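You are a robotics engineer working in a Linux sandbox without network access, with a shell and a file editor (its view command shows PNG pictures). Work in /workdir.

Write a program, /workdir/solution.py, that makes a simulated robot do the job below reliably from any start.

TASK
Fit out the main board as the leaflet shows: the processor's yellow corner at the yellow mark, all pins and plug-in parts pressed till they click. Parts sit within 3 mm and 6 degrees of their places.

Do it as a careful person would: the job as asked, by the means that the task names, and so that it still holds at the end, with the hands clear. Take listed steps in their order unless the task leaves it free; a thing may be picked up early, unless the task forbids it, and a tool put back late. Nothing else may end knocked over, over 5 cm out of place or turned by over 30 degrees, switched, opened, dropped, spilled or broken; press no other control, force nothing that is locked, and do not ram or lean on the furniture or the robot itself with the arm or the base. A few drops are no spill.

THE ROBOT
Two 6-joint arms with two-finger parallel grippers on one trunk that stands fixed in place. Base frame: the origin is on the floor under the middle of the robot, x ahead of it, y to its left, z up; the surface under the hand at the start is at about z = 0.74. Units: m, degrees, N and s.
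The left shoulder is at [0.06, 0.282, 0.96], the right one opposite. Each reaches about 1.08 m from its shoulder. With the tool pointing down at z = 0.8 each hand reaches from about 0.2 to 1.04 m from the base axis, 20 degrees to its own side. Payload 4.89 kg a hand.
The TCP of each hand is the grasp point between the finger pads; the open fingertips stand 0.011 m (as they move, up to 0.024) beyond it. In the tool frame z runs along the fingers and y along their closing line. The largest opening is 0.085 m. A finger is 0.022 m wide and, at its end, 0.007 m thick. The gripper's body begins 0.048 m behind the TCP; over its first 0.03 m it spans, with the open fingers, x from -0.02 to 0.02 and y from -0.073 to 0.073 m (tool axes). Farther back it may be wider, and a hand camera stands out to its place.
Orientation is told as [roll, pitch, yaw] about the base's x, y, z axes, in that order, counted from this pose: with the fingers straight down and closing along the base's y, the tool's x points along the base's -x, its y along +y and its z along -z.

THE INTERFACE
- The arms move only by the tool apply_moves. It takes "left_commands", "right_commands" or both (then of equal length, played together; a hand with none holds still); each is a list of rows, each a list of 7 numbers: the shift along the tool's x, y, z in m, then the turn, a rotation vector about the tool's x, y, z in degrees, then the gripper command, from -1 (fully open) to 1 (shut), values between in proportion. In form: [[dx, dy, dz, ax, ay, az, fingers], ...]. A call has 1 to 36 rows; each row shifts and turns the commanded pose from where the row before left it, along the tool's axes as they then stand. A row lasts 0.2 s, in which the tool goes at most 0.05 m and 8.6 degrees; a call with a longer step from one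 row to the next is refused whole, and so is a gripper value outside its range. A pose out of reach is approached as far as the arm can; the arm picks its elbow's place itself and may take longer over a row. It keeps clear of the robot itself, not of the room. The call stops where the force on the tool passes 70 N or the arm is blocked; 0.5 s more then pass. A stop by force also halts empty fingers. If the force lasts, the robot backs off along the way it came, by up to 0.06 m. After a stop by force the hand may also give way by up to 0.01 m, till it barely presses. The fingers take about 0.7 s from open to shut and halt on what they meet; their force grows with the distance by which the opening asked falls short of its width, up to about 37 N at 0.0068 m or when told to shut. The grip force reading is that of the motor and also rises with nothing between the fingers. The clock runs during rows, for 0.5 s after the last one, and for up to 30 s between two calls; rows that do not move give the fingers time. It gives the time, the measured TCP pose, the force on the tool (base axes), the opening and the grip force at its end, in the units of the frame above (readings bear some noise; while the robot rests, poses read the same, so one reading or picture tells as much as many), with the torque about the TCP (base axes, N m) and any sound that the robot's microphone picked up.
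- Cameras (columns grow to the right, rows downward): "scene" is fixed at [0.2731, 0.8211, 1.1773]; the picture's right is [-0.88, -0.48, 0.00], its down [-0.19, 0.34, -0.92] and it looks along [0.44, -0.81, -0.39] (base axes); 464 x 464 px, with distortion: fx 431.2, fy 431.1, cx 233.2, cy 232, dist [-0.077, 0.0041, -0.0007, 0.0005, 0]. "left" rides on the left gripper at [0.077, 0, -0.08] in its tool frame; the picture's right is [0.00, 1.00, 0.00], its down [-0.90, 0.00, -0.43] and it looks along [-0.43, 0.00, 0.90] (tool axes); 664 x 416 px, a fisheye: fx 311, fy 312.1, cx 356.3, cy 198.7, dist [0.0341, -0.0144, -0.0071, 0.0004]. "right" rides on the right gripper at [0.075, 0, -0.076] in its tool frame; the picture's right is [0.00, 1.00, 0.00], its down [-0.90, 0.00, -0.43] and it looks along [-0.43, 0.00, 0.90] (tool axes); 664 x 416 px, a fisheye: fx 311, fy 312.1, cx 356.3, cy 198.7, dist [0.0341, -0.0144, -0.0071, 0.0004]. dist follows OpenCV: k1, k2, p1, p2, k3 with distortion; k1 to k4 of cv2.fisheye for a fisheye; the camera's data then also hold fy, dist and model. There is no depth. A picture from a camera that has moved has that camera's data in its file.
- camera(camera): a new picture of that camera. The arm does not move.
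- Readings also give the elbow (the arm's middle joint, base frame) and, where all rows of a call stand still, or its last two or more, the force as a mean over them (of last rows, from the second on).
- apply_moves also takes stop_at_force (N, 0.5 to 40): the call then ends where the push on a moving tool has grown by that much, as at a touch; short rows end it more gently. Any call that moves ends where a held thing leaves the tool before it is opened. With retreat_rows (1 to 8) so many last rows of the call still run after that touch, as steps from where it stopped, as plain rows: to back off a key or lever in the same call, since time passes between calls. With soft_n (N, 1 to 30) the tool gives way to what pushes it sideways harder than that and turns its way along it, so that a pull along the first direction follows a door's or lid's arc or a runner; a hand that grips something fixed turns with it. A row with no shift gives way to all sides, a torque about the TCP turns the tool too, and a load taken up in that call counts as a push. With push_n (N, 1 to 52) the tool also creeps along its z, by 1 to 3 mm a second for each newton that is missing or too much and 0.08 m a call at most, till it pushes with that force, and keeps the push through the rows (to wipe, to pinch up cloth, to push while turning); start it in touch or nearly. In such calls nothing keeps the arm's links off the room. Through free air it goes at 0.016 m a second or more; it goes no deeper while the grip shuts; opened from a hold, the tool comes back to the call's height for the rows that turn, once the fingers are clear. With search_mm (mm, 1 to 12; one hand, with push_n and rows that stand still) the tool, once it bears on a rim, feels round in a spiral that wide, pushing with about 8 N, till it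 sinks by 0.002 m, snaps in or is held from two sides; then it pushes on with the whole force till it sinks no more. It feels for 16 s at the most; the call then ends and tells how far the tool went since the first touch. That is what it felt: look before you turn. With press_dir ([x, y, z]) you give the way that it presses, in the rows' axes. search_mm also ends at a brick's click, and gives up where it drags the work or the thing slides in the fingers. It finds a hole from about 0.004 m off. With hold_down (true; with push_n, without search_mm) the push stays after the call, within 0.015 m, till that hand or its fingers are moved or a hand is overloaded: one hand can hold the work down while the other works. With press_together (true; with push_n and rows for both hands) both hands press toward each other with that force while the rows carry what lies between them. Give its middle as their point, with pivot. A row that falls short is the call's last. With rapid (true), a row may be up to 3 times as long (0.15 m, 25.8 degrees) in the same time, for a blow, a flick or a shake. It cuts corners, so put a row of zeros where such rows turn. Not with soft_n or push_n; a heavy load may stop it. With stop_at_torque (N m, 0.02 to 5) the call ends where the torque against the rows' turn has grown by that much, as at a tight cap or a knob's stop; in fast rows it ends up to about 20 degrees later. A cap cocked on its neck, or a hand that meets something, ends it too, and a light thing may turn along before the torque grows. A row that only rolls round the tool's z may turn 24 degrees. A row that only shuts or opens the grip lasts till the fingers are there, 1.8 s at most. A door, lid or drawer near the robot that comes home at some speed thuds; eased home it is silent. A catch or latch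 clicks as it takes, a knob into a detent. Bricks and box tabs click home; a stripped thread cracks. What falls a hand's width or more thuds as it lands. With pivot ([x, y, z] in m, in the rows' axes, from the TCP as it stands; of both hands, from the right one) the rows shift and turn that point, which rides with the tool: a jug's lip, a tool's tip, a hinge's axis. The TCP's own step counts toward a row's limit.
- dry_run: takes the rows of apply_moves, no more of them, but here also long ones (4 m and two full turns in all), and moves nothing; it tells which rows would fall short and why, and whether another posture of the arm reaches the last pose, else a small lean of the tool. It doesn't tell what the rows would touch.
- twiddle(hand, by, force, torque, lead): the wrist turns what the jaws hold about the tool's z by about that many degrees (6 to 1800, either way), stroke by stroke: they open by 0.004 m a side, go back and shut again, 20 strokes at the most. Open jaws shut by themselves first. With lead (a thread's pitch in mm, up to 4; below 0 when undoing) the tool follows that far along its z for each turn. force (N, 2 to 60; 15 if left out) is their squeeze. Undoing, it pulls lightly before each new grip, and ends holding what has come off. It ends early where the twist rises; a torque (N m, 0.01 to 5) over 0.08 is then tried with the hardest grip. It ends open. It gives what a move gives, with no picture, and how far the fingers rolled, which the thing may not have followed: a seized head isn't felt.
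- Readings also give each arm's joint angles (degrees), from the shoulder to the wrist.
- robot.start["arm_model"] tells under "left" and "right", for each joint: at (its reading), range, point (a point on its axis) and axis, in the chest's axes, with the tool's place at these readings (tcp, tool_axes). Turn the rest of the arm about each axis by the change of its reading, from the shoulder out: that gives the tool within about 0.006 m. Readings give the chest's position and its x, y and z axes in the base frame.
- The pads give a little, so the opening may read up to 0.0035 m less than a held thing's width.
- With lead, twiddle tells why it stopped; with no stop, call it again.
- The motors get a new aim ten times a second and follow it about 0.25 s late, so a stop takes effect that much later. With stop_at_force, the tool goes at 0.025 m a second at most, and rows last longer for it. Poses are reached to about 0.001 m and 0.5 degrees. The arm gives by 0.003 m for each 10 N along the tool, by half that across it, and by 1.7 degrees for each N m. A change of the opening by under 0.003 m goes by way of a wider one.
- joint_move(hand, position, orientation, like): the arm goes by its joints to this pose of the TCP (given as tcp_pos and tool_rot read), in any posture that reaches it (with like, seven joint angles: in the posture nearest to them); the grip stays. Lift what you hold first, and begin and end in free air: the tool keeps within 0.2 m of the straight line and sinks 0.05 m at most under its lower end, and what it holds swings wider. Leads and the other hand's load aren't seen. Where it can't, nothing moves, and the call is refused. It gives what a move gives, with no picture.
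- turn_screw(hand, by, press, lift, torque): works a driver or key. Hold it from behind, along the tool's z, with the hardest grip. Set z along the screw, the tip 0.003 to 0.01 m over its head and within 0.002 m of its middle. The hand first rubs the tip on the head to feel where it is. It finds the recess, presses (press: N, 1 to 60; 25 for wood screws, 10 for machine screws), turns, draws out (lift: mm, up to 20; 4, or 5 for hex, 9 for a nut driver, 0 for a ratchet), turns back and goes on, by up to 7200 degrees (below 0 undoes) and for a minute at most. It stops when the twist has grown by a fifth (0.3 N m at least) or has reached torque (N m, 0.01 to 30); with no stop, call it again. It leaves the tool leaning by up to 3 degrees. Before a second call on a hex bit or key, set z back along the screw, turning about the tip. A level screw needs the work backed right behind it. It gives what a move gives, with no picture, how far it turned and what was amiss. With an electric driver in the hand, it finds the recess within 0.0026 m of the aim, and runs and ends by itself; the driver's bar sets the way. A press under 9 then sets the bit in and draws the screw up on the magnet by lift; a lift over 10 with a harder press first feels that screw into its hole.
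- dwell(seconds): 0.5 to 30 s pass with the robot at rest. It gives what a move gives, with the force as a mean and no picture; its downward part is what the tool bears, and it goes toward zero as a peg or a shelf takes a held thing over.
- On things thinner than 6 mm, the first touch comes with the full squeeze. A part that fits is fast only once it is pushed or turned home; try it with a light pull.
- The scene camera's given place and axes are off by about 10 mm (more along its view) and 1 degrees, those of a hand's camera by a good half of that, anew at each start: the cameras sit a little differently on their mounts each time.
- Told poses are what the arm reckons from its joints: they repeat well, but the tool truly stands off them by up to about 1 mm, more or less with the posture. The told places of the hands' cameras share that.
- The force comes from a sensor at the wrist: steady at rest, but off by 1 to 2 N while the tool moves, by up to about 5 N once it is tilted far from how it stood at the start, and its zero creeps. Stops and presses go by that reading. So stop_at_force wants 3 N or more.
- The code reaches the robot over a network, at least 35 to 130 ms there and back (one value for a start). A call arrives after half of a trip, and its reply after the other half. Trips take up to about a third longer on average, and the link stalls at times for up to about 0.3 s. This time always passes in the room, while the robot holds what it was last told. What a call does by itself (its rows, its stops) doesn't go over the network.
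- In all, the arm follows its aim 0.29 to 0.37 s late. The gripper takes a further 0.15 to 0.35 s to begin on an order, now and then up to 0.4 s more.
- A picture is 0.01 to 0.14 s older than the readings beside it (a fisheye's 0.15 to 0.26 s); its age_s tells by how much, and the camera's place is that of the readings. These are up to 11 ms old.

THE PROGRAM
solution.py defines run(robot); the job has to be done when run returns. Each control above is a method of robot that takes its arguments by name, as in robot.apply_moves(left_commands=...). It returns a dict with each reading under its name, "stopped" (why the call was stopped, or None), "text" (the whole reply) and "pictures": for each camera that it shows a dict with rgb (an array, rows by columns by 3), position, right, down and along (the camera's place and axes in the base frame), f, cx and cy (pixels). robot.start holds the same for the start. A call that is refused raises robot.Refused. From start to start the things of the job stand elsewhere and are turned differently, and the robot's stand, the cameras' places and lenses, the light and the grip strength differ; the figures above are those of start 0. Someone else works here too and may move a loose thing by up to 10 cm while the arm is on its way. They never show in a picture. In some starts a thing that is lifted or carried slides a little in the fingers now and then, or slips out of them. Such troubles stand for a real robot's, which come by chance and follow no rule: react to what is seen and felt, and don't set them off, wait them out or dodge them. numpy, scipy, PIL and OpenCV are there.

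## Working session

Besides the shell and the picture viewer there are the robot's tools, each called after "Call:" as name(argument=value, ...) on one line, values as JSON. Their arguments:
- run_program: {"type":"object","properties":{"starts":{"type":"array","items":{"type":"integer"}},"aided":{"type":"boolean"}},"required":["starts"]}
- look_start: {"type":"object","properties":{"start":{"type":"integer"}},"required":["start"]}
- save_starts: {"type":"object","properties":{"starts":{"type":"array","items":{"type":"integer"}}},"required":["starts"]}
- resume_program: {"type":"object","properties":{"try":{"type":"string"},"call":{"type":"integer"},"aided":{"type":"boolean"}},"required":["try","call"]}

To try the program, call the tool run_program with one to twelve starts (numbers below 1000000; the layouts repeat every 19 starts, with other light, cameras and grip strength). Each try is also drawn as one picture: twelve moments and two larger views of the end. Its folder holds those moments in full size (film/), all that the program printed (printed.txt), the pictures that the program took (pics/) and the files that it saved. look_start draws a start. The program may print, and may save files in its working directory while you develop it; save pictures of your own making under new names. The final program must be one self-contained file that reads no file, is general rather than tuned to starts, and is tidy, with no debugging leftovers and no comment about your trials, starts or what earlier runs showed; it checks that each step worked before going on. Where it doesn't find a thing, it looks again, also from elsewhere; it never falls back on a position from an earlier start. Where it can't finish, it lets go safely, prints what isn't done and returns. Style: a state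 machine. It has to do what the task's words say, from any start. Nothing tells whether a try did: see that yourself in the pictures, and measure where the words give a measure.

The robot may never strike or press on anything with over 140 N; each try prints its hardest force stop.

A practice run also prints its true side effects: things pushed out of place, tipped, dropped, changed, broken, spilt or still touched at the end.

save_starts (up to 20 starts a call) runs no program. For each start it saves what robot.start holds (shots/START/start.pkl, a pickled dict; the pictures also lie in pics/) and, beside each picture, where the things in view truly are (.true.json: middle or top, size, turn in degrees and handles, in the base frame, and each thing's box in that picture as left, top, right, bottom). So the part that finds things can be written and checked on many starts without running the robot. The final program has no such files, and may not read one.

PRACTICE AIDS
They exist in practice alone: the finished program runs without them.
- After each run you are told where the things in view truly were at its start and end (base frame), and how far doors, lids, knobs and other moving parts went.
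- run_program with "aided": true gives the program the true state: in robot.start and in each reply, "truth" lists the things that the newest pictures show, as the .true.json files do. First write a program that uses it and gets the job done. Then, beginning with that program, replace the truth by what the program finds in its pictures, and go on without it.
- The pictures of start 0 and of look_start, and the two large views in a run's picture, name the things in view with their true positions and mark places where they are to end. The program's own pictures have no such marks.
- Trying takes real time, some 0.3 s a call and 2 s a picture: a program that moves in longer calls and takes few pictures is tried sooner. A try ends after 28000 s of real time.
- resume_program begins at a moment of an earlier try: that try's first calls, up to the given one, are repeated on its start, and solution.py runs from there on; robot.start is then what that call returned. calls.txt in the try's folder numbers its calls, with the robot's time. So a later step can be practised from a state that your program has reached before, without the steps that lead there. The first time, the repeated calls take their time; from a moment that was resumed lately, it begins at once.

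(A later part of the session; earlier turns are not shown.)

```bash
cd /workdir; f(){ sed -n '7,$p' runs/013_start$1/log.txt | sed 's/; the commanded.*//; s/stopped in row//; s/(right hand)://; s/(left hand)://' | cut -c1-180 | grep -v "anchor\|  CARRY\|RELEASE\|  VERIFY\|  LOOK\|APPROACH\|  PICK\|  SEAT"; }; f 3; echo ======; f 8 | head -60
```

```text
   80.7 #52      r 14 {} moved (-27.7 14.5 0.8)  F (0.4 -0.1 -0.3) op 20.5/20.0  
   80.7 #53    stock 16 views; missing [] mounts ['(3.0 -3.5 2.4)(0.3 -0.3 0.5)', '(2.5 1.5 -3.9)(0.1 0.7 0.4)']
   80.7 #53 == CHOOSE  [('sound card', (-102, 38, 0.7))] cpu 53 mem 392
   80.7 #53    plan left 14.8 [w56 tip(6,25,28) t15 g6.5 s0.0 c3.6] HO [w2 tip(0,-1,48) t15 g6.5 s0.0 c5.0]
  116.3 #56      l 3 {} moved (-0.1 0.1 0.1)  F (0.8 -2.0 3.3) op 68.6/69.0  
  120.3 #58    sight True  (-0.1 -0.0 1.4)(0.5 0.5 0.1) ev1 score 0.43/471 truth(0.1 0.8 0.2) tilt 91/90
  120.3 #58    plan left 14.3 [w56 tip(6,25,28) t15 g6.5 s0.0 c3.1] HO [w2 tip(0,-1,48) t15 g6.5 s0.0 c5.0]
  125.7 #60      l 8 {'stop_at_force': 5} moved (-5.2 -5.9 -32.1)  F (-0.7 0.5 1.0) op 68.6/69.0  
  127.6 #61      l 3 {} moved (0.0 0.2 0.3)  F (-0.2 0.8 2.2) op 56.1/0.0  
  129.5 #62   HAND_OVER  w2 tip(0,-1,48) t15 g6.5 s0.0 c5.0
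  131.3 #63      r 3 {} moved (0.0 0.0 0.0)  F (-0.1 -0.2 -0.1) op 11.2/11.6  
  140.5 #65      off by (0.8 -1.2 -2.3)(0.2 -0.0 -0.0)
  148.0 #69    load True (0.9 -1.7 -0.7)(-2.6 -0.1 0.1) ev2 score 0.52/251 truth(-0.5 0.1 0.0) tilt 28/30
  151.8 #71      r 7 {'stop_at_force': 4} moved (4.3 10.6 -22.5)  F (0.8 0.2 0.5) op 11.2/11.6  
  153.6 #72      r 3 {} moved (-0.1 0.1 0.1)  F (1.2 0.9 1.7) op 1.7/0.0  
  155.5 #73      l 3 {} moved (0.0 0.0 0.0)  F (0.2 0.2 4.5) op 66.0/66.0  
  159.0 #74   ALIGN  w2 tip(0,-2,48) t15 g6.5 s0.0 c5.0
  170.3 #80    load True (-0.4 -0.3 -0.3)(-0.3 0.4 0.1) ev3 score 0.54/200 truth(-0.3 -0.8 1.0) tilt 0/0
  175.5 #82      r 11 {'stop_at_force': 4} moved (-0.4 -0.1 -12.5) at (-0.9 -0.4 0.0)(-0.3 0.1 -0.1) F (-2.3 -1.1 -0.3) op 1.7/0.0  11  TOUCH
  177.2 #83      r 3 {} moved (1.0 0.3 1.1)  F (0.5 0.6 -0.4) op 14.9/14.7  
  179.4 #86    fitted sound card beside 1.1 height 0.4 tilt 0.2 (-1.0 0.2 0.4)(0.2 0.0 -0.1) ev4 score 0.55/219 truth(0.6 -1.1 0.3) tilt 0/0
  179.4 #86 == CHOOSE  [('network card', (-64, 66, 0.7))] cpu 58 mem 392
  179.4 #86    plan left 28.5 [w47 tip(1,-29,32) t2 g1.6 s0.0 c16.5] HO [w2 tip(0,6,48) t0 g6.5 s0.0 c6.0]
  187.2 #87      off by (-0.1 -0.4 -2.6)(0.3 -0.2 0.1)
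  192.8 #90      l 3 {} moved (0.0 0.1 0.0)  F (1.4 -2.4 2.0) op 50.2/50.2  
  198.0 #92    sight True  (0.3 0.2 0.4)(1.1 -0.1 -0.1) ev5 score 0.39/331 truth(0.6 0.1 0.3) tilt 89/90
  198.0 #92    plan left 25.3 [w75 tip(8,-8,23) t3 g4.0 s1.4 c15.3] HO [w2 tip(0,2,48) t15 g6.5 s0.0 c3.9]
  201.8 #94      l 3 {} moved (0.0 0.0 0.0)  F (0.5 0.4 -0.3) op 83.2/82.9  
  206.0 #96    sight True  (0.1 0.1 -0.3)(-0.0 0.5 0.1) ev6 score 0.42/481 truth(0.5 0.0 0.6) tilt 89/90
  206.0 #96    plan left 26.9 [w75 tip(8,-8,55) t3 g4.0 s1.1 c17.0] HO [w2 tip(0,2,48) t15 g6.5 s0.0 c3.9]
  209.0 #98    sight True  (0.2 -0.1 -0.4)(0.5 0.1 0.2) ev7 score 0.46/451 truth(0.3 0.1 1.0) tilt 89/90
  209.0 #98    plan left 26.9 [w75 tip(8,-8,55) t2 g4.0 s1.1 c17.0] HO [w2 tip(0,2,48) t15 g6.5 s0.0 c3.9]
  213.6 #100      l 6 {'stop_at_force': 5} moved (0.5 0.2 -22.6)  F (-0.2 0.4 0.5) op 83.2/82.9  
  216.2 #101      l 3 {} moved (1.0 -1.2 7.3)  F (-0.5 -2.3 14.3) op 56.8/0.0  
  219.2 #102      l 3 {} moved (0.7 -0.5 2.4)  F (-0.2 1.0 -0.4) op 83.2/82.9  
  219.2 #102   RECOVER the fingers did not close on the network card as planned 
  220.7 #103 == CHOOSE  [('network card', (-64, 66, 0.7))] cpu 62 mem 392
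  220.7 #103    plan left 27.0 [w75 tip(8,-8,41) t2 g2.5 s1.4 c17.1] HO [w2 tip(0,2,48) t15 g6.5 s0.0 c3.9]
  226.3 #106      l 3 {} moved (0.0 0.0 0.0)  F (1.2 -1.5 2.7) op 79.9/79.9  
  230.1 #108    sight True  (-1.7 25.6 0.3)(-1.1 -0.3 -2.2) ev8 score 0.46/264 truth(1.0 0.5 0.7) tilt 89/90
  230.1 #108    plan left 28.1 [w47 tip(1,-25,32) t2 g1.6 s0.0 c15.2] HO [w75 tip(2,-8,37) t0 g4.0 s0.0 c6.8]
  233.8 #109      l 3 {} moved (0.1 0.0 0.1)  F (-0.3 0.6 -0.1) op 50.2/50.2  
  237.9 #111    sight True  (-0.0 0.1 0.0)(0.2 0.1 0.2) ev9 score 0.42/404 truth(1.0 0.4 0.7) tilt 89/90
  237.9 #111    plan left 27.3 [w47 tip(1,-25,32) t2 g1.6 s0.0 c14.5] HO [w75 tip(2,-8,37) t0 g4.0 s0.0 c6.8]
  242.6 #113      l 7 {'stop_at_force': 5} moved (-0.4 0.7 -26.0)  F (-0.3 0.6 0.4) op 50.2/50.2  
  244.3 #114      l 3 {} moved (-0.1 0.1 0.2)  F (0.2 0.6 -0.1) op 46.5/0.0  
  246.3 #115   HAND_OVER  w75 tip(2,-8,37) t0 g4.0 s0.0 c6.8
  248.5 #116      r 3 {} moved (0.0 -0.1 0.1)  F (-0.7 0.4 -0.3) op 84.8/84.9  
  259.0 #121    load True (0.2 0.7 0.8)(1.7 0.3 -0.2) ev10 score 0.36/417 truth(0.8 0.4 -0.2) tilt 31/31
  263.7 #123      r 9 {'stop_at_force': 4} moved (6.2 20.8 -32.9)  F (0.0 0.1 0.6) op 84.8/84.9  
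  265.4 #124      r 3 {} moved (-0.5 -0.1 0.1)  F (0.2 -0.1 0.3) op 75.2/0.0  
  267.1 #125      l 3 {} moved (0.0 0.1 0.0)  F (0.2 0.9 4.1) op 57.8/57.0  
  270.7 #126   ALIGN  w75 tip(2,-8,37) t0 g4.0 s0.0 c6.9
  289.0 #132    load True (0.0 0.0 -1.4)(-0.2 0.2 -0.3) ev11 score 0.37/324 truth(-0.4 -0.9 -0.2) tilt 1/1
  295.0 #134      r 10 {'stop_at_force': 4} moved (-0.2 0.3 -12.3) at (-0.6 0.0 0.1)(-0.1 -0.0 0.2) F (-0.8 0.4 -1.0) op 75.2/0.0  10  TOUCH
  296.7 #135      r 3 {} moved (-0.1 0.2 0.7)  F (-0.2 0.0 -0.5) op 83.2/83.2  
  299.2 #138    fitted network card beside 0.8 height 0.5 tilt 0.3 (-0.7 0.3 0.4)(0.2 -0.3 0.3) ev12 score 0.41/278 truth(-0.3 -1.0 0.3) tilt 0/0
  299.2 #138   FINISH  
  311.1 #140 END real 563 cpu 69 mem 392
======
   77.6 #53    stock 16 views; missing [] mounts ['(-2.5 3.4 10.8)(0.1 -0.6 -0.3)', '(-2.1 2.8 -0.8)(-0.1 -0.0 0.2)']
   77.6 #53 == CHOOSE  [('network card', (-64, 66, 0.7))] cpu 55 mem 229
   77.6 #53    plan left 14.4 [w56 tip(4,-2,28) t2 g6.5 s0.0 c2.8] HO [w75 tip(-2,-8,37) t0 g4.0 s0.0 c5.6]
  119.3 #57      l 3 {} moved (-0.4 -0.1 -1.0)  F (1.0 0.3 1.4) op 69.0/69.0  
  123.6 #59    sight True  (-0.5 -0.3 1.1)(1.5 -1.5 0.0) ev1 score 0.41/284 truth(0.8 0.4 0.3) tilt 88/90
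  123.6 #59    plan left 14.2 [w56 tip(4,-2,28) t3 g6.5 s0.0 c2.5] HO [w75 tip(-2,-8,37) t0 g4.0 s0.0 c5.6]
  128.3 #61      l 8 {'stop_at_force': 5} moved (1.7 0.0 -30.8)  F (-0.1 -0.8 0.2) op 69.0/69.0  
  130.0 #62      l 3 {} moved (0.0 -0.1 0.0)  F (-0.5 -0.5 2.6) op 56.2/0.0  
  131.8 #63   HAND_OVER  w75 tip(-2,-8,37) t0 g4.0 s0.0 c5.6
  134.3 #64      r 3 {} moved (0.0 0.1 -0.5)  F (-0.2 -0.5 0.7) op 85.0/84.9  
  145.7 #69    load True (0.3 0.4 1.5)(1.7 0.5 -0.1) ev2 score 0.42/340 truth(0.7 -0.0 -1.0) tilt 47/47
  150.1 #71      r 9 {'stop_at_force': 4} moved (-10.3 24.9 -26.9)  F (-1.9 -0.7 -0.5) op 85.0/84.9  
  152.0 #72      r 3 {} moved (0.3 -0.1 0.2)  F (-2.3 -0.8 -0.1) op 75.3/0.0  
  153.6 #73      l 3 {} moved (0.1 0.0 0.0)  F (0.9 1.0 -0.9) op 65.9/66.0  
  157.1 #74   ALIGN  w75 tip(-1,-8,38) t0 g4.0 s0.0 c5.6
  170.1 #79    load True (-0.3 0.3 0.3)(0.2 -0.0 -0.7) ev3 score 0.36/349 truth(0.9 -0.0 -0.0) tilt 0/1
  175.1 #81      r 10 {'stop_at_force': 4} moved (0.2 0.6 -5.3) at (-0.2 0.6 7.2)(0.2 0.2 0.2) F (-0.5 -0.1 0.2) op 75.3/0.0  7  TOUCH
  177.1 #82      r 7 {'push_n': 13, 'soft_n': 2} moved (-1.3 -0.2 -6.6) at (-1.1 0.4 0.6)(0.2 -0.2 0.2) F (-0.5 0.2 11.6) op 75.3/0.0  ['heard: snap']
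  179.0 #83      r 3 {} moved (0.1 0.0 0.1)  F (-0.5 -0.8 0.4) op 83.9/83.3  
  181.5 #86    fitted network card beside 1.1 height 0.3 tilt 0.2 (-1.0 0.3 0.2)(0.1 0.2 0.7) ev4 score 0.45/358 truth(-0.1 0.6 0.5) tilt 0/0
  181.5 #86 == CHOOSE  [('sound card', (-102, 38, 0.7))] cpu 61 mem 229
  181.5 #86    plan None
  188.4 #90    sight True  (-0.5 0.7 1.8)(-0.5 1.0 -0.4) ev5 score 0.46/471 truth(0.6 0.0 -0.0) tilt 88/90
  188.4 #90    plan None
  188.4 #90   RECOVER there is no room to take the sound card 
  188.4 #90 == CHOOSE  [('sound card', (-102, 38, 0.7))] cpu 63 mem 229
  188.4 #90    plan None
  195.1 #94    sight True  (0.2 -0.6 -0.1)(0.3 -0.2 0.2) ev6 score 0.42/406 truth(0.4 0.6 0.1) tilt 89/90
  195.1 #94    plan None
  195.1 #94   RECOVER there is no room to take the sound card 
  195.1 #94 == CHOOSE  [('sound card', (-102, 38, 0.7))] cpu 64 mem 229
  195.1 #94    plan None
  201.5 #98    sight True  (0.2 -0.4 0.1)(0.5 0.3 0.1) ev7 score 0.53/309 truth(0.2 1.0 -0.0) tilt 89/90
  201.5 #98    plan None
  201.5 #98   RECOVER there is no room to take the sound card 
  201.5 #98   SURVEY  
  204.1 #99      l 3 {} moved (0.0 0.0 0.0)  F (0.1 0.4 -1.6) op 84.6/85.0  
  215.2 #102      off by (-0.4 -0.4 -2.9)(-0.1 -0.1 0.2)
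  234.1 #118      off by (0.7 0.1 2.0)(0.2 -0.3 -0.3)
  248.6 #133    stock 16 views; missing [] mounts ['(-2.5 3.4 10.8)(0.1 -0.6 -0.3)', '(-2.1 2.8 -0.8)(-0.1 -0.0 0.2)']
  248.6 #133 == CHOOSE  [('sound card', (-102, 38, 0.7))] cpu 76 mem 242
  248.6 #133    plan None
  261.4 #134      off by (-0.1 -1.3 -1.7)(-0.2 -0.0 0.1)
  264.6 #137    sight True  (0.0 -0.3 1.3)(0.3 1.4 -0.1) ev9 score 0.52/323 truth(0.3 0.9 -0.0) tilt 88/90
  264.6 #137    plan None
  264.6 #137   RECOVER there is no room to take the sound card 
  264.6 #137 == CHOOSE  [('sound card', (-102, 38, 0.7))] cpu 78 mem 242
  264.6 #137    plan None
  272.7 #141    sight True  (-0.5 0.2 0.4)(-0.4 -0.4 -0.1) ev10 score 0.45/344 truth(0.8 0.7 -0.4) tilt 88/90
  272.7 #141    plan None
  272.7 #141   RECOVER there is no room to take the sound card 
  272.7 #141 == CHOOSE  [('sound card', (-102, 38, 0.7))] cpu 79 mem 242
  272.7 #141    plan None
  279.5 #145    sight True  (0.4 0.6 -0.5)(-0.2 -0.2 -0.2) ev11 score 0.43/455 truth(0.4 0.1 0.1) tilt 89/90
  279.5 #145    plan None
  279.5 #145   RECOVER there is no room to take the sound card 
  279.5 #145 == CHOOSE  [('sound card', (-102, 38, 0.7))] cpu 81 mem 242
  279.5 #145    plan None
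  286.1 #149    sight True  (0.3 -0.7 0.0)(0.3 -0.6 0.1) ev12 score 0.53/345 truth(0.2 0.8 0.1) tilt 89/90
  286.1 #149    plan None
```

View /workdir/runs/013_start8/film.png

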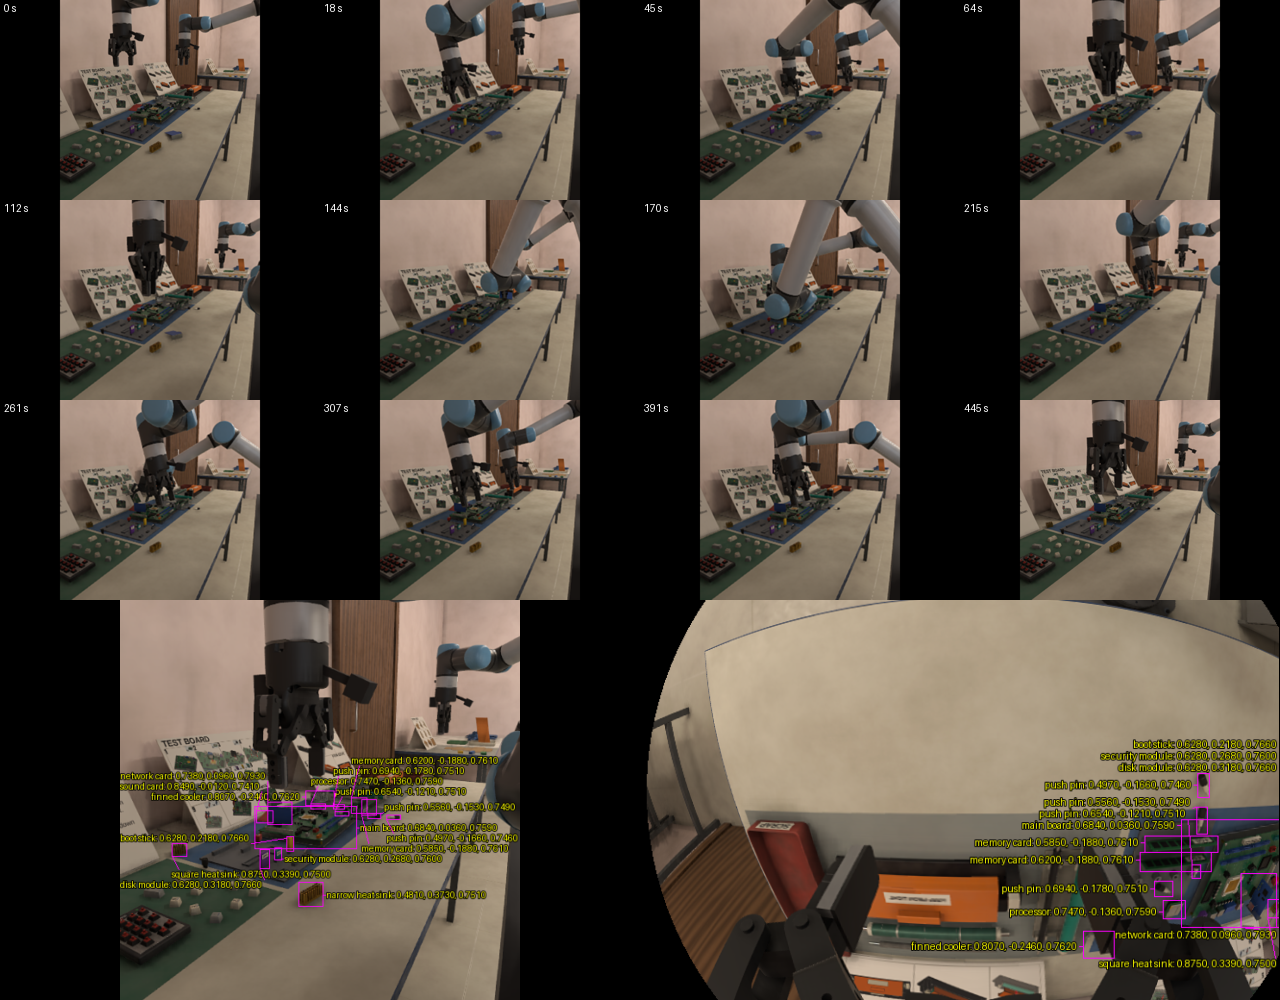

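```bash
cd /workdir; cat > dev/lg.sh <<'EOF'
#!/bin/bash
# dev/lg.sh RUNDIR [from] [to]
sed -n "${2:-7},${3:-\$}p" /workdir/runs/$1/log.txt | sed "s/; the commanded[^[]*//; s/stopped in row//; s/(right hand)://; s/(left hand)://; s/'stop_at_force'/saf/; s/  */ /g" | cut -c1-${W:-170} | grep -v "anchor\| CARRY\|RELEASE\| VERIFY\| LOOK\|APPROACH\| PICK\| SEAT\|off by"
EOF
chmod +x dev/lg.sh; for s in 16 6 0 12; do echo == $s; dev/lg.sh 013_start$s | grep -v "[lr] 3 {} .*op [0-9.]*/[1-9]"; done
```

```text
== 16
 79.8 #52 r 14 {} moved (-20.4 5.2 0.5) F (0.2 0.4 -0.1) op 20.5/20.0 
 79.8 #53 stock 16 views; missing [] mounts ['(-4.0 1.2 -1.1)(-0.6 0.0 0.3)', '(-4.9 -2.4 -5.9)(-0.1 -0.0 0.0)']
 79.8 #53 == CHOOSE [('narrow heat sink', (100, 22, 1.7))] cpu 51 mem 228
 79.8 #53 plan left 3.7 [w14 tip(0,-0,9) t7 g6.5 s0.0 c2.1]
 126.4 #59 sight True (0.0 0.5 1.2)(0.5 -0.0 0.2) ev1 score 0.64/524 truth(0.2 -0.2 -0.1) tilt 7/7
 126.4 #59 plan left 3.6 [w14 tip(0,-0,9) t7 g6.5 s0.0 c1.9]
 131.5 #61 l 8 {saf: 5} moved (4.9 0.0 -33.4) F (-0.5 0.5 0.2) op 27.2/27.0 
 133.2 #62 l 3 {} moved (0.1 0.0 0.2) F (-0.5 0.1 0.2) op 14.0/0.0 
 135.1 #63 ALIGN w14 tip(-0,-0,9) t0 g6.5 s0.0 c1.6
 146.7 #68 load True (-0.7 0.0 -0.3)(0.6 0.3 0.1) ev2 score 0.60/356 truth(0.8 -0.3 0.4) tilt 1/0
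 151.7 #70 l 7 {saf: 4} moved (0.1 0.1 -7.5) at (0.0 -0.4 -0.4)(-0.1 -0.1 -0.2) F (-1.5 -1.1 1.4) op 14.0/0.0 ['heard: snap']
 155.4 #74 fitted narrow heat sink beside 0.4 height -0.6 tilt 1.1 (-0.0 0.3 -0.7)(1.1 -0.0 -0.3) ev3 score 0.70/464 truth(0.6 -0.6 0.4) tilt 1/0
 155.4 #74 == CHOOSE [('square heat sink', (-57, -17, 1.7))] cpu 56 mem 238
 155.4 #74 plan left 3.7 [w28 tip(0,0,10) t1 g6.5 s0.0 c2.7]
 170.2 #78 l 34 {} moved (10.3 -10.8 4.1) F (-0.6 0.2 0.8) op 40.8/41.0 
 170.2 #79 sight True (-0.1 0.2 1.4)(-0.6 0.6 -0.0) ev4 score 0.69/589 truth(0.0 -0.0 -0.5) tilt 0/0
 170.2 #79 plan left 3.0 [w28 tip(0,0,10) t0 g6.5 s0.0 c2.0]
 175.4 #81 l 8 {saf: 5} moved (0.6 -0.6 -30.1) F (-0.5 0.3 0.2) op 40.8/41.0 
 177.3 #82 l 3 {} moved (0.0 0.0 0.3) F (-0.2 0.1 0.5) op 28.0/0.0 
 179.2 #83 ALIGN w28 tip(-0,0,10) t0 g6.5 s0.0 c1.0
 190.1 #88 load True (-0.2 -1.2 -0.6)(-0.1 0.5 0.0) ev5 score 0.66/472 truth(0.5 0.8 0.5) tilt 0/1
 195.1 #90 l 7 {saf: 4} moved (0.3 0.8 -6.5) at (0.4 -0.1 0.5)(0.1 -0.0 -0.4) F (-0.5 -1.0 0.2) op 28.0/0.0 7 TOUCH
 197.2 #91 l 7 {'push_n': 13, 'soft_n': 2} moved (-0.5 -0.2 -1.0) at (0.1 -0.4 -0.5)(-0.1 -0.2 -0.4) F (-0.7 -1.2 13.7) op 28.0/0.0 ['heard: snap']
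 201.4 #95 fitted square heat sink beside 0.2 height -0.6 tilt 0.3 (-0.0 0.1 -0.7)(0.3 -0.0 -0.3) ev6 score 0.75/487 truth(0.4 0.5 0.3) tilt 0/0
 201.4 #95 == CHOOSE [('switch', (-61, -52, 0.8))] cpu 61 mem 243
 201.4 #95 plan left 4.2 [w20 tip(0,0,11) t2 g6.5 s0.0 c2.9]
 211.4 #99 l 13 {} moved (-15.2 10.3 15.2) F (0.3 0.3 -0.1) op 33.3/32.6 
 211.4 #100 sight True (0.2 -0.1 1.2)(-1.2 -0.7 -0.6) ev7 score 0.61/160 truth(0.1 0.1 -0.4) tilt 1/0
 211.4 #100 plan left 3.6 [w20 tip(0,0,11) t1 g6.5 s0.0 c2.4]
 213.9 #101 l 5 {} moved (-0.8 1.0 -3.0) F (0.0 0.4 0.0) op 32.8/32.6 
 216.2 #102 l 8 {saf: 5} moved (0.9 0.1 -33.7) F (-0.4 -0.2 -0.4) op 32.8/32.6 
 218.1 #103 l 3 {} moved (0.0 0.0 -0.1) F (-0.4 0.1 0.0) op 20.0/0.0 
 219.9 #104 ALIGN w20 tip(0,0,10) t0 g6.5 s0.0 c1.5
 227.4 #109 load True (0.0 -0.3 -0.4)(0.5 1.3 0.3) ev8 score 0.47/103
 232.8 #111 l 10 {saf: 4} moved (0.4 -0.3 -11.3) at (-0.3 -0.1 0.7)(-0.0 0.5 -0.4) F (0.1 -0.6 -0.2) op 20.0/0.0 10 TOUCH['heard: snap']
 236.6 #113 l 7 {} moved (0.0 1.0 33.6) F (-0.2 0.2 0.4) op 33.3/33.0 
 236.6 #115 fitted switch beside 0.2 height 0.5 tilt 0.7 (-0.1 -0.1 0.4)(-0.5 -0.5 -0.5) ev9 score 0.54/137
 236.6 #115 == CHOOSE [('buzzer', (-27, 58, 1.0))] cpu 65 mem 243
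 236.6 #115 plan left 27.0 [w4 tip(2,-0,-4) t17 g6.5 s0.8 c16.3] HO [w14 tip(-3,-5,15) t0 g6.5 s0.0 c4.7]
 253.5 #120 l 19 {} moved (7.6 17.1 -4.9) F (0.3 0.7 0.2) op 17.3/17.0 
 253.5 #121 sight True (0.1 0.5 1.3)(0.9 -2.4 1.9) ev10 score 0.40/110
 253.5 #121 plan left 21.9 [w4 tip(2,-0,-4) t14 g6.5 s0.0 c11.2] HO [w14 tip(-3,-5,15) t0 g6.5 s0.0 c4.7]
 259.1 #123 l 7 {saf: 5} moved (-6.0 0.2 -25.6) F (0.0 0.5 -0.4) op 16.8/17.0 
 260.8 #124 l 3 {} moved (0.0 0.0 0.1) F (0.2 0.2 -0.1) op 4.0/0.0 
 262.7 #125 HAND_OVER w14 tip(2,4,16) t15 g6.5 s0.0 c4.5
 273.2 #131 load True (-0.1 0.3 0.1)(2.2 -1.1 0.3) ev11 score 0.43/46
 277.1 #133 r 5 {saf: 4} moved (4.9 14.3 -12.1) F (1.1 1.4 -0.3) op 23.2/23.6 
 278.8 #134 r 3 {} moved (-0.3 0.9 -0.1) F (0.5 0.9 -0.5) op 14.0/0.0 
 283.7 #136 ALIGN w14 tip(-3,-5,16) t15 g6.5 s0.0 c4.6
 296.8 #142 load True (0.1 -0.8 0.2)(-2.1 -0.8 -0.2) ev12 score 0.37/63
 302.4 #144 r 10 {saf: 4} moved (-0.1 -0.1 -11.0) at (0.2 0.2 0.3)(0.3 0.2 0.1) F (-0.5 -1.1 0.9) op 14.0/0.0 10 TOUCH['heard: snap']
 305.9 #148 fitted buzzer beside 0.2 height 0.6 tilt 0.5 (-0.1 -0.2 0.6)(0.2 0.5 0.0) ev13 score 0.49/65
 305.9 #148 FINISH 
 314.9 #150 END real 573 cpu 73 mem 264
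== 6
 79.2 #53 stock 16 views; missing [] mounts ['(-5.9 -2.2 0.8)(0.1 0.2 0.3)', '(3.4 -0.9 -6.8)(0.6 0.3 -0.2)']
 79.2 #53 == CHOOSE [('narrow heat sink', (100, 22, 1.7))] cpu 54 mem 403
 79.2 #53 plan left 4.1 [w14 tip(0,-0,9) t1 g6.5 s0.0 c2.5]
 124.1 #59 sight True (0.1 -0.2 1.6)(-1.6 -0.4 0.0) ev1 score 0.69/502 truth(-0.8 0.2 -0.1) tilt 0/0
 124.1 #59 plan left 4.1 [w14 tip(0,-0,9) t0 g6.5 s0.0 c2.6]
 128.9 #61 l 8 {saf: 5} moved (0.0 -1.1 -34.0) F (0.5 -0.5 0.5) op 27.2/27.0 
 130.8 #62 l 3 {} moved (-0.1 0.1 0.0) F (0.4 -0.6 0.1) op 14.0/0.0 
 132.6 #63 ALIGN w14 tip(-0,0,8) t0 g6.5 s0.0 c1.6
 144.6 #68 load True (-1.1 0.1 -0.3)(-0.3 0.1 0.1) ev2 score 0.57/340 truth(-0.3 -0.9 0.1) tilt 0/0
 149.8 #70 l 7 {saf: 4} moved (-0.4 -0.1 -7.8) at (-0.5 -0.1 -0.7)(-0.2 0.2 0.2) F (0.1 -0.1 -0.3) op 14.0/0.0 7 TOUCH['heard: snap']
 153.5 #74 fitted narrow heat sink beside 0.4 height -0.6 tilt 1.1 (-0.1 0.4 -0.7)(1.1 0.0 -0.1) ev3 score 0.66/451 truth(-0.4 -0.9 0.4) tilt 1/0
 153.5 #74 == CHOOSE [('square heat sink', (-57, -17, 1.7))] cpu 59 mem 403
 153.5 #74 plan left 3.6 [w28 tip(0,-0,10) t1 g6.5 s0.0 c2.6]
 166.6 #79 sight True (0.1 -0.0 1.0)(-0.9 0.9 0.1) ev4 score 0.68/566 truth(-0.7 -1.2 -0.0) tilt 0/0
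 166.6 #79 plan left 3.0 [w28 tip(0,-0,10) t0 g6.5 s0.0 c2.0]
 171.6 #81 l 8 {saf: 5} moved (-0.1 -0.1 -30.7) F (0.5 -0.3 0.4) op 40.8/41.0 
 173.4 #82 l 3 {} moved (-0.1 -0.1 -0.1) F (0.1 -0.4 0.1) op 28.0/0.0 
 175.3 #83 ALIGN w28 tip(-0,-0,9) t0 g6.5 s0.0 c1.0
 191.1 #88 load True (0.2 0.8 -0.2)(0.1 -0.2 -0.3) ev5 score 0.60/335 truth(-1.0 -1.2 0.6) tilt 1/0
 195.9 #90 l 7 {saf: 4} moved (-0.4 0.1 -6.7) at (-0.1 -0.0 0.4)(-0.3 0.1 -0.2) F (1.5 0.3 3.5) op 28.0/0.0 
 198.0 #91 l 7 {'push_n': 13, 'soft_n': 2} moved (-0.2 -0.3 -1.0) at (-0.3 -0.1 -0.6)(0.1 -0.0 -0.1) F (0.1 0.0 13.5) op 28.0/0.0 ['heard: snap']
 202.2 #95 fitted square heat sink beside 0.2 height -0.5 tilt 0.5 (0.1 0.2 -0.7)(0.5 -0.2 -0.1) ev6 score 0.66/422 truth(-0.7 -1.1 0.4) tilt 1/0
 202.2 #95 == CHOOSE [('switch', (-61, -52, 0.8))] cpu 63 mem 403
 202.2 #95 plan left 16.3 [w14 tip(-1,0,-0) t1 g4.0 s0.0 c6.8] HO [w20 tip(0,3,19) t0 g6.5 s0.0 c3.5]
 213.0 #100 sight True (0.3 0.5 1.0)(1.0 -0.0 -0.7) ev7 score 0.49/159
 213.0 #100 plan left 14.5 [w14 tip(-1,0,-0) t1 g6.5 s0.0 c4.9] HO [w20 tip(0,3,19) t0 g6.5 s0.0 c3.5]
 220.0 #103 l 8 {saf: 5} moved (0.2 0.4 -30.8) F (0.1 -0.1 0.7) op 26.7/26.8 
 221.6 #104 l 3 {} moved (0.0 0.0 0.0) F (-0.1 -0.3 0.5) op 14.0/0.0 
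 223.5 #105 HAND_OVER w20 tip(0,3,19) t0 g6.5 s0.0 c3.5
 239.2 #112 load True (-0.0 -0.3 -0.3)(0.2 1.2 -0.7) ev8 score 0.62/140
 242.3 #114 r 5 {saf: 4} moved (0.2 11.6 -11.5) F (2.0 1.9 0.7) op 29.3/29.6 
 244.0 #115 r 3 {} moved (0.0 0.0 0.1) F (1.7 2.1 0.9) op 20.0/0.0 
 249.2 #117 ALIGN w20 tip(-0,-3,19) t0 g6.5 s0.0 c3.5
 261.4 #123 load True (-0.3 -0.1 0.8)(-0.5 0.7 -0.5) ev9 score 0.43/80
 266.9 #125 r 10 {saf: 4} moved (0.0 -0.4 -10.4) at (-0.4 -0.1 0.9)(-0.1 0.2 0.0) F (-0.2 1.1 1.5) op 20.0/0.0 10 TOUCH['heard: snap']
 270.5 #129 fitted switch beside 0.2 height 0.5 tilt 0.5 (-0.1 -0.2 0.4)(-0.3 -0.3 -0.1) ev10 score 0.52/122
 270.5 #129 == CHOOSE [('buzzer', (-27, 58, 1.0))] cpu 69 mem 403
 270.5 #129 plan left 7.5 [w14 tip(-3,-5,11) t1 g6.5 s0.0 c5.2]
 281.4 #133 l 16 {} moved (-36.1 -31.7 9.0) F (-0.2 -0.1 0.6) op 26.7/26.6 
 281.4 #134 sight True (0.5 -0.1 1.1)(-1.1 -0.2 4.4) ev11 score 0.53/118
 281.4 #134 plan left 6.8 [w14 tip(-3,-5,11) t0 g6.5 s0.0 c4.6]
 286.4 #136 l 8 {saf: 5} moved (0.0 0.0 -31.3) F (0.3 -0.1 0.5) op 26.7/26.6 
 288.0 #137 l 3 {} moved (0.0 0.0 0.0) F (0.2 -0.3 0.2) op 14.0/0.0 
 289.9 #138 ALIGN w14 tip(-3,-6,11) t0 g6.5 s0.0 c2.3
 304.8 #144 load True (0.2 -0.5 -0.4)(0.5 1.1 0.4) ev12 score 0.42/70
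 310.0 #146 l 10 {saf: 4} moved (0.1 -0.2 -10.7) at (-0.0 -0.4 0.7)(0.1 0.1 -0.1) F (0.5 -0.5 -0.9) op 14.0/0.0 10 TOUCH['heard: snap']
 313.6 #150 fitted buzzer beside 0.2 height 0.8 tilt 0.6 (-0.1 0.1 0.7)(0.3 0.6 -0.1) ev13 score 0.49/74
 313.6 #150 FINISH 
 322.8 #152 END real 591 cpu 74 mem 403
== 0
 81.2 #53 stock 16 views; missing [] mounts ['(-2.5 5.5 5.5)(0.0 0.5 -0.2)', '(8.2 -1.3 -15.9)(0.2 0.2 0.2)']
 81.2 #53 == CHOOSE [('coin cell', (-99, -20, 0.6))] cpu 48 mem 389
 81.2 #53 plan left 5.7 [w3 tip(-0,0,14) t1 g6.5 s0.0 c4.0]
 126.5 #59 sight True held (0.1 -1.8 1.0)(0.0 -0.5 0.4) ev1 score 0.58/42
 126.5 #59 plan left 4.7 [w3 tip(-0,0,12) t1 g6.5 s0.0 c2.7]
 131.0 #61 l 7 {saf: 5} moved (0.0 0.0 -27.9) F (-0.2 0.4 -0.8) op 16.3/16.2 
 132.9 #62 l 3 {} moved (0.3 0.0 0.1) F (0.5 0.4 0.3) op 3.1/0.0 
 134.9 #63 ALIGN w3 tip(0,0,12) t0 g6.5 s0.0 c1.8
 146.0 #68 load True (1.5 0.2 0.4)(0.1 -0.7 -0.2) ev2 score 0.27/16
 150.4 #70 l 11 {saf: 4} moved (0.5 -1.0 -6.8) at (0.4 -0.2 7.0)(-0.1 0.2 0.1) F (0.5 -0.3 0.1) op 3.1/0.0 8 TOUCH
 152.6 #71 l 7 {'push_n': 13, 'soft_n': 2} moved (0.1 0.1 -4.8) at (0.7 -0.1 2.2)(-0.1 -0.1 0.1) F (0.5 0.9 8.1) op 3.1/0.0 
 154.5 #72 l 6 {'push_n': 22, 'soft_n': 4} moved (-0.1 -0.1 -2.3) at (0.7 -0.2 -0.1)(-0.1 -0.2 0.1) F (-3.5 2.0 20.5) op 3.1/0.0 ['heard: snap']
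 158.6 #76 fitted coin cell beside 0.2 height -0.2 tilt 0.2 (-0.1 -0.1 -0.2)(-0.2 -0.1 -0.2) ev3 score 0.57/37
 158.6 #76 == CHOOSE [('disk module', (-97, -79, 0.7))] cpu 50 mem 389
 158.6 #76 plan left 3.6 [w6 tip(-0,-0,24) t0 g6.5 s0.0 c2.6]
 168.9 #81 sight True held (-0.2 0.4 0.7)(0.7 -0.2 0.1) ev4 score 0.65/185 truth(-0.1 0.0 -0.1) tilt 1/0
 168.9 #81 plan left 2.9 [w6 tip(-0,-0,24) t1 g6.5 s0.0 c1.9]
 173.9 #83 l 9 {saf: 5} moved (0.0 0.5 -36.4) F (0.0 -0.1 0.7) op 20.1/19.4 
 175.6 #84 l 3 {} moved (0.0 0.0 0.0) F (-0.2 0.2 0.5) op 6.5/0.0 
 177.5 #85 ALIGN w6 tip(-0,-0,24) t0 g6.5 s0.0 c1.0
 186.9 #90 load True (0.8 -0.2 -0.2)(-0.2 0.4 -1.0) ev5 score 0.56/101 truth(-0.5 0.0 0.5) tilt 0/0
 191.5 #92 l 9 {saf: 4} moved (0.2 -0.1 -9.6) at (-0.2 -0.0 0.8)(0.1 0.1 0.0) F (-1.8 -0.7 -1.0) op 6.5/0.0 9 TOUCH['heard: snap']
 195.4 #96 fitted disk module beside 0.2 height 0.2 tilt 0.1 (-0.1 -0.0 0.2)(0.1 -0.1 0.8) ev6 score 0.66/121 truth(-0.2 0.5 0.5) tilt 0/0
 195.4 #96 == CHOOSE [('memory card', (35, -50, 0.9))] cpu 53 mem 389
 195.4 #96 plan right 4.1 [w3 tip(0,-0,12) t1 g6.5 s0.0 c2.5]
 212.6 #102 sight True held (0.5 0.3 -1.1)(0.5 -0.8 -0.3) ev7 score 0.50/283 truth(0.5 -0.7 -0.3) tilt 0/0
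 212.6 #102 plan right 3.2 [w3 tip(0,-0,12) t0 g6.5 s0.0 c1.6]
 217.9 #104 r 9 {saf: 5} moved (-0.5 0.8 -40.2) F (1.0 0.3 1.2) op 16.3/16.5 
 219.8 #105 r 3 {} moved (-0.1 0.0 0.0) F (0.6 0.1 0.7) op 3.7/0.0 
 221.8 #106 ALIGN w3 tip(-1,-0,11) t0 g6.5 s0.0 c1.7
 231.3 #111 load True (0.5 -0.3 -0.6)(-0.6 0.7 -0.1) ev8 score 0.57/446 truth(-0.3 -0.3 1.1) tilt 1/1
 236.4 #113 r 8 {saf: 4} moved (0.4 0.3 -8.6) at (-0.1 -0.1 0.5)(-0.1 -0.1 0.1) F (0.5 0.3 3.2) op 3.7/0.0 
 238.5 #114 r 7 {'push_n': 13, 'soft_n': 2} moved (0.1 0.0 -0.6) at (-0.0 -0.0 -0.1)(-0.0 0.0 0.1) F (-1.7 -2.3 12.9) op 3.7/0.0 ['heard: snap']
 243.0 #118 fitted memory card beside 0.2 height -0.0 tilt 0.4 (0.0 0.2 -0.3)(0.3 0.3 0.0) ev9 score 0.59/351 truth(-0.4 -0.0 1.3) tilt 0/0
 243.0 #118 FINISH 
 252.1 #120 END real 486 cpu 58 mem 389
== 12
 78.2 #49 == CHOOSE [('boot stick', (-99, -47, 0.7))] cpu 48 mem 396
 78.2 #49 plan left 3.8 [w16 tip(0,0,20) t2 g6.5 s0.0 c2.6]
 122.9 #55 sight True held (-0.3 -0.5 2.0)(-2.0 -0.0 1.6) ev1 score 0.49/103 truth(0.1 0.3 1.1) tilt 1/0
 122.9 #55 plan left 3.8 [w16 tip(0,0,20) t1 g6.5 s0.0 c2.5]
 128.6 #57 l 9 {saf: 5} moved (0.2 0.0 -40.0) F (-0.6 0.4 0.6) op 29.0/29.0 
 130.3 #58 l 3 {} moved (-0.3 0.1 -0.1) F (-0.3 0.3 0.3) op 15.8/0.0 
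 132.3 #59 ALIGN w16 tip(0,-0,20) t0 g6.5 s0.0 c1.3
 138.6 #62 RECOVER the right camera has no free view 
 138.6 #62 ALIGN w16 tip(0,-0,20) t0 g6.5 s0.0 c1.3
 153.6 #67 load True (-0.6 0.8 2.1)(4.5 0.8 0.6) ev2 score 0.49/45 truth(0.5 0.9 -1.0) tilt 5/1
 153.6 #67 ALIGN w16 tip(0,-0,20) t0 g6.5 s0.0 c1.3
 156.3 #70 load True (0.4 -0.3 0.7)(0.2 -0.7 -0.1) ev3 score 0.53/47 truth(0.5 0.9 -1.8) tilt 1/6
 160.3 #72 l 9 {saf: 4} moved (-0.4 0.8 -3.0) at (-0.1 0.7 7.8)(0.1 -0.0 0.1) F (0.2 0.6 0.7) op 15.8/0.0 5 TOUCH
 162.5 #73 l 7 {'push_n': 13, 'soft_n': 2} moved (-0.1 0.0 -4.4) at (-0.0 0.6 3.4)(-0.1 -0.2 0.1) F (-0.4 0.3 8.5) op 15.8/0.0 ['heard: snap']
 167.3 #77 fitted boot stick beside 1.2 height 1.0 tilt 2.8 (-0.2 1.1 1.0)(-2.8 -0.1 0.9) ev4 score 0.65/82 truth(0.3 -0.4 0.7) tilt 3/6
 167.3 #77 == CHOOSE [('security module', (-59, -79, 0.7))] cpu 61 mem 401
 167.3 #77 plan left 2.9 [w6 tip(0,-0,12) t2 g6.5 s0.0 c1.8]
 178.9 #82 sight True held (-0.1 0.3 1.9)(-1.6 -1.2 -1.3) ev5 score 0.57/102 truth(0.5 0.2 0.5) tilt 0/0
 178.9 #82 plan left 2.9 [w6 tip(0,-0,12) t0 g6.5 s0.0 c1.7]
 184.1 #84 l 9 {saf: 5} moved (-0.1 -1.0 -35.3) F (0.3 0.3 0.9) op 19.5/19.4 
 185.9 #85 l 3 {} moved (0.0 0.0 0.0) F (0.1 0.4 0.8) op 6.3/0.0 
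 187.8 #86 ALIGN w6 tip(1,-0,12) t0 g6.5 s0.0 c1.1
 203.7 #92 load True (1.7 0.1 0.3)(0.5 -3.4 0.2) ev6 score 0.42/45 truth(-0.3 -0.0 0.3) tilt 4/1
 203.7 #92 ALIGN w6 tip(1,-0,12) t0 g6.5 s0.0 c1.1
 206.5 #95 load True (-2.3 0.0 -0.2)(0.8 4.2 -0.2) ev7 score 0.44/50 truth(1.1 -0.3 0.6) tilt 4/3
 206.5 #95 ALIGN w6 tip(1,-0,12) t0 g6.5 s0.0 c1.1
 212.1 #99 load True (0.5 -0.1 0.3)(-1.5 -1.3 -0.5) ev8 score 0.48/51 truth(0.9 -0.3 0.2) tilt 2/2
 217.4 #101 l 9 {saf: 4} moved (-0.1 0.9 -9.2) at (0.2 -0.2 0.6)(-0.1 0.1 0.1) F (-0.8 0.1 -1.2) op 6.3/0.0 9 TOUCH['heard: snap']
 221.3 #105 fitted security module beside 0.3 height 0.5 tilt 0.5 (-0.2 -0.1 0.4)(-0.1 0.5 0.6) ev9 score 0.55/79 truth(1.1 0.5 0.3) tilt 0/0
 221.3 #105 == CHOOSE [('memory card', (35, -74, 0.9))] cpu 68 mem 410
 221.3 #105 plan right 2.9 [w3 tip(0,-0,12) t1 g6.5 s0.0 c2.1]
 236.2 #109 r 15 {} moved (18.4 21.3 -4.9) F (-0.1 0.2 1.1) op 16.5/16.5 
 236.2 #110 sight True held (0.3 0.1 0.0)(0.2 -0.3 -0.1) ev10 score 0.48/444 truth(-0.8 0.6 -0.3) tilt 1/0
 236.2 #110 plan right 2.3 [w3 tip(0,-0,12) t1 g6.5 s0.0 c1.6]
 241.6 #112 r 9 {saf: 5} moved (-0.1 -1.4 -40.7) F (-0.3 0.3 0.6) op 16.5/16.5 
 243.4 #113 r 3 {} moved (-0.3 0.1 0.1) F (-1.3 0.4 0.9) op 3.6/0.0 
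 245.4 #114 ALIGN w3 tip(0,-0,11) t0 g6.5 s0.0 c0.8
 263.2 #120 load True (0.5 -0.6 -0.8)(-0.9 0.2 0.0) ev11 score 0.53/423 truth(-1.4 1.0 1.0) tilt 1/0
 268.2 #122 r 9 {saf: 4} moved (0.6 0.3 -7.6) at (0.4 -0.3 2.1)(0.1 -0.0 0.0) F (-0.6 -0.9 -0.3) op 3.6/0.0 8 TOUCH
 270.3 #123 r 7 {'push_n': 13, 'soft_n': 2} moved (-0.5 0.0 -2.4) at (-0.1 -0.5 -0.3)(-0.2 -0.0 0.0) F (0.2 -0.9 13.5) op 3.6/0.0 ['heard: snap']
 274.9 #127 fitted memory card beside 0.1 height -0.4 tilt 0.2 (0.0 0.1 -0.5)(0.2 0.1 0.0) ev12 score 0.57/399 truth(-0.8 0.1 1.5) tilt 0/0
 274.9 #127 FINISH 
 285.3 #129 END real 545 cpu 74 mem 410
```

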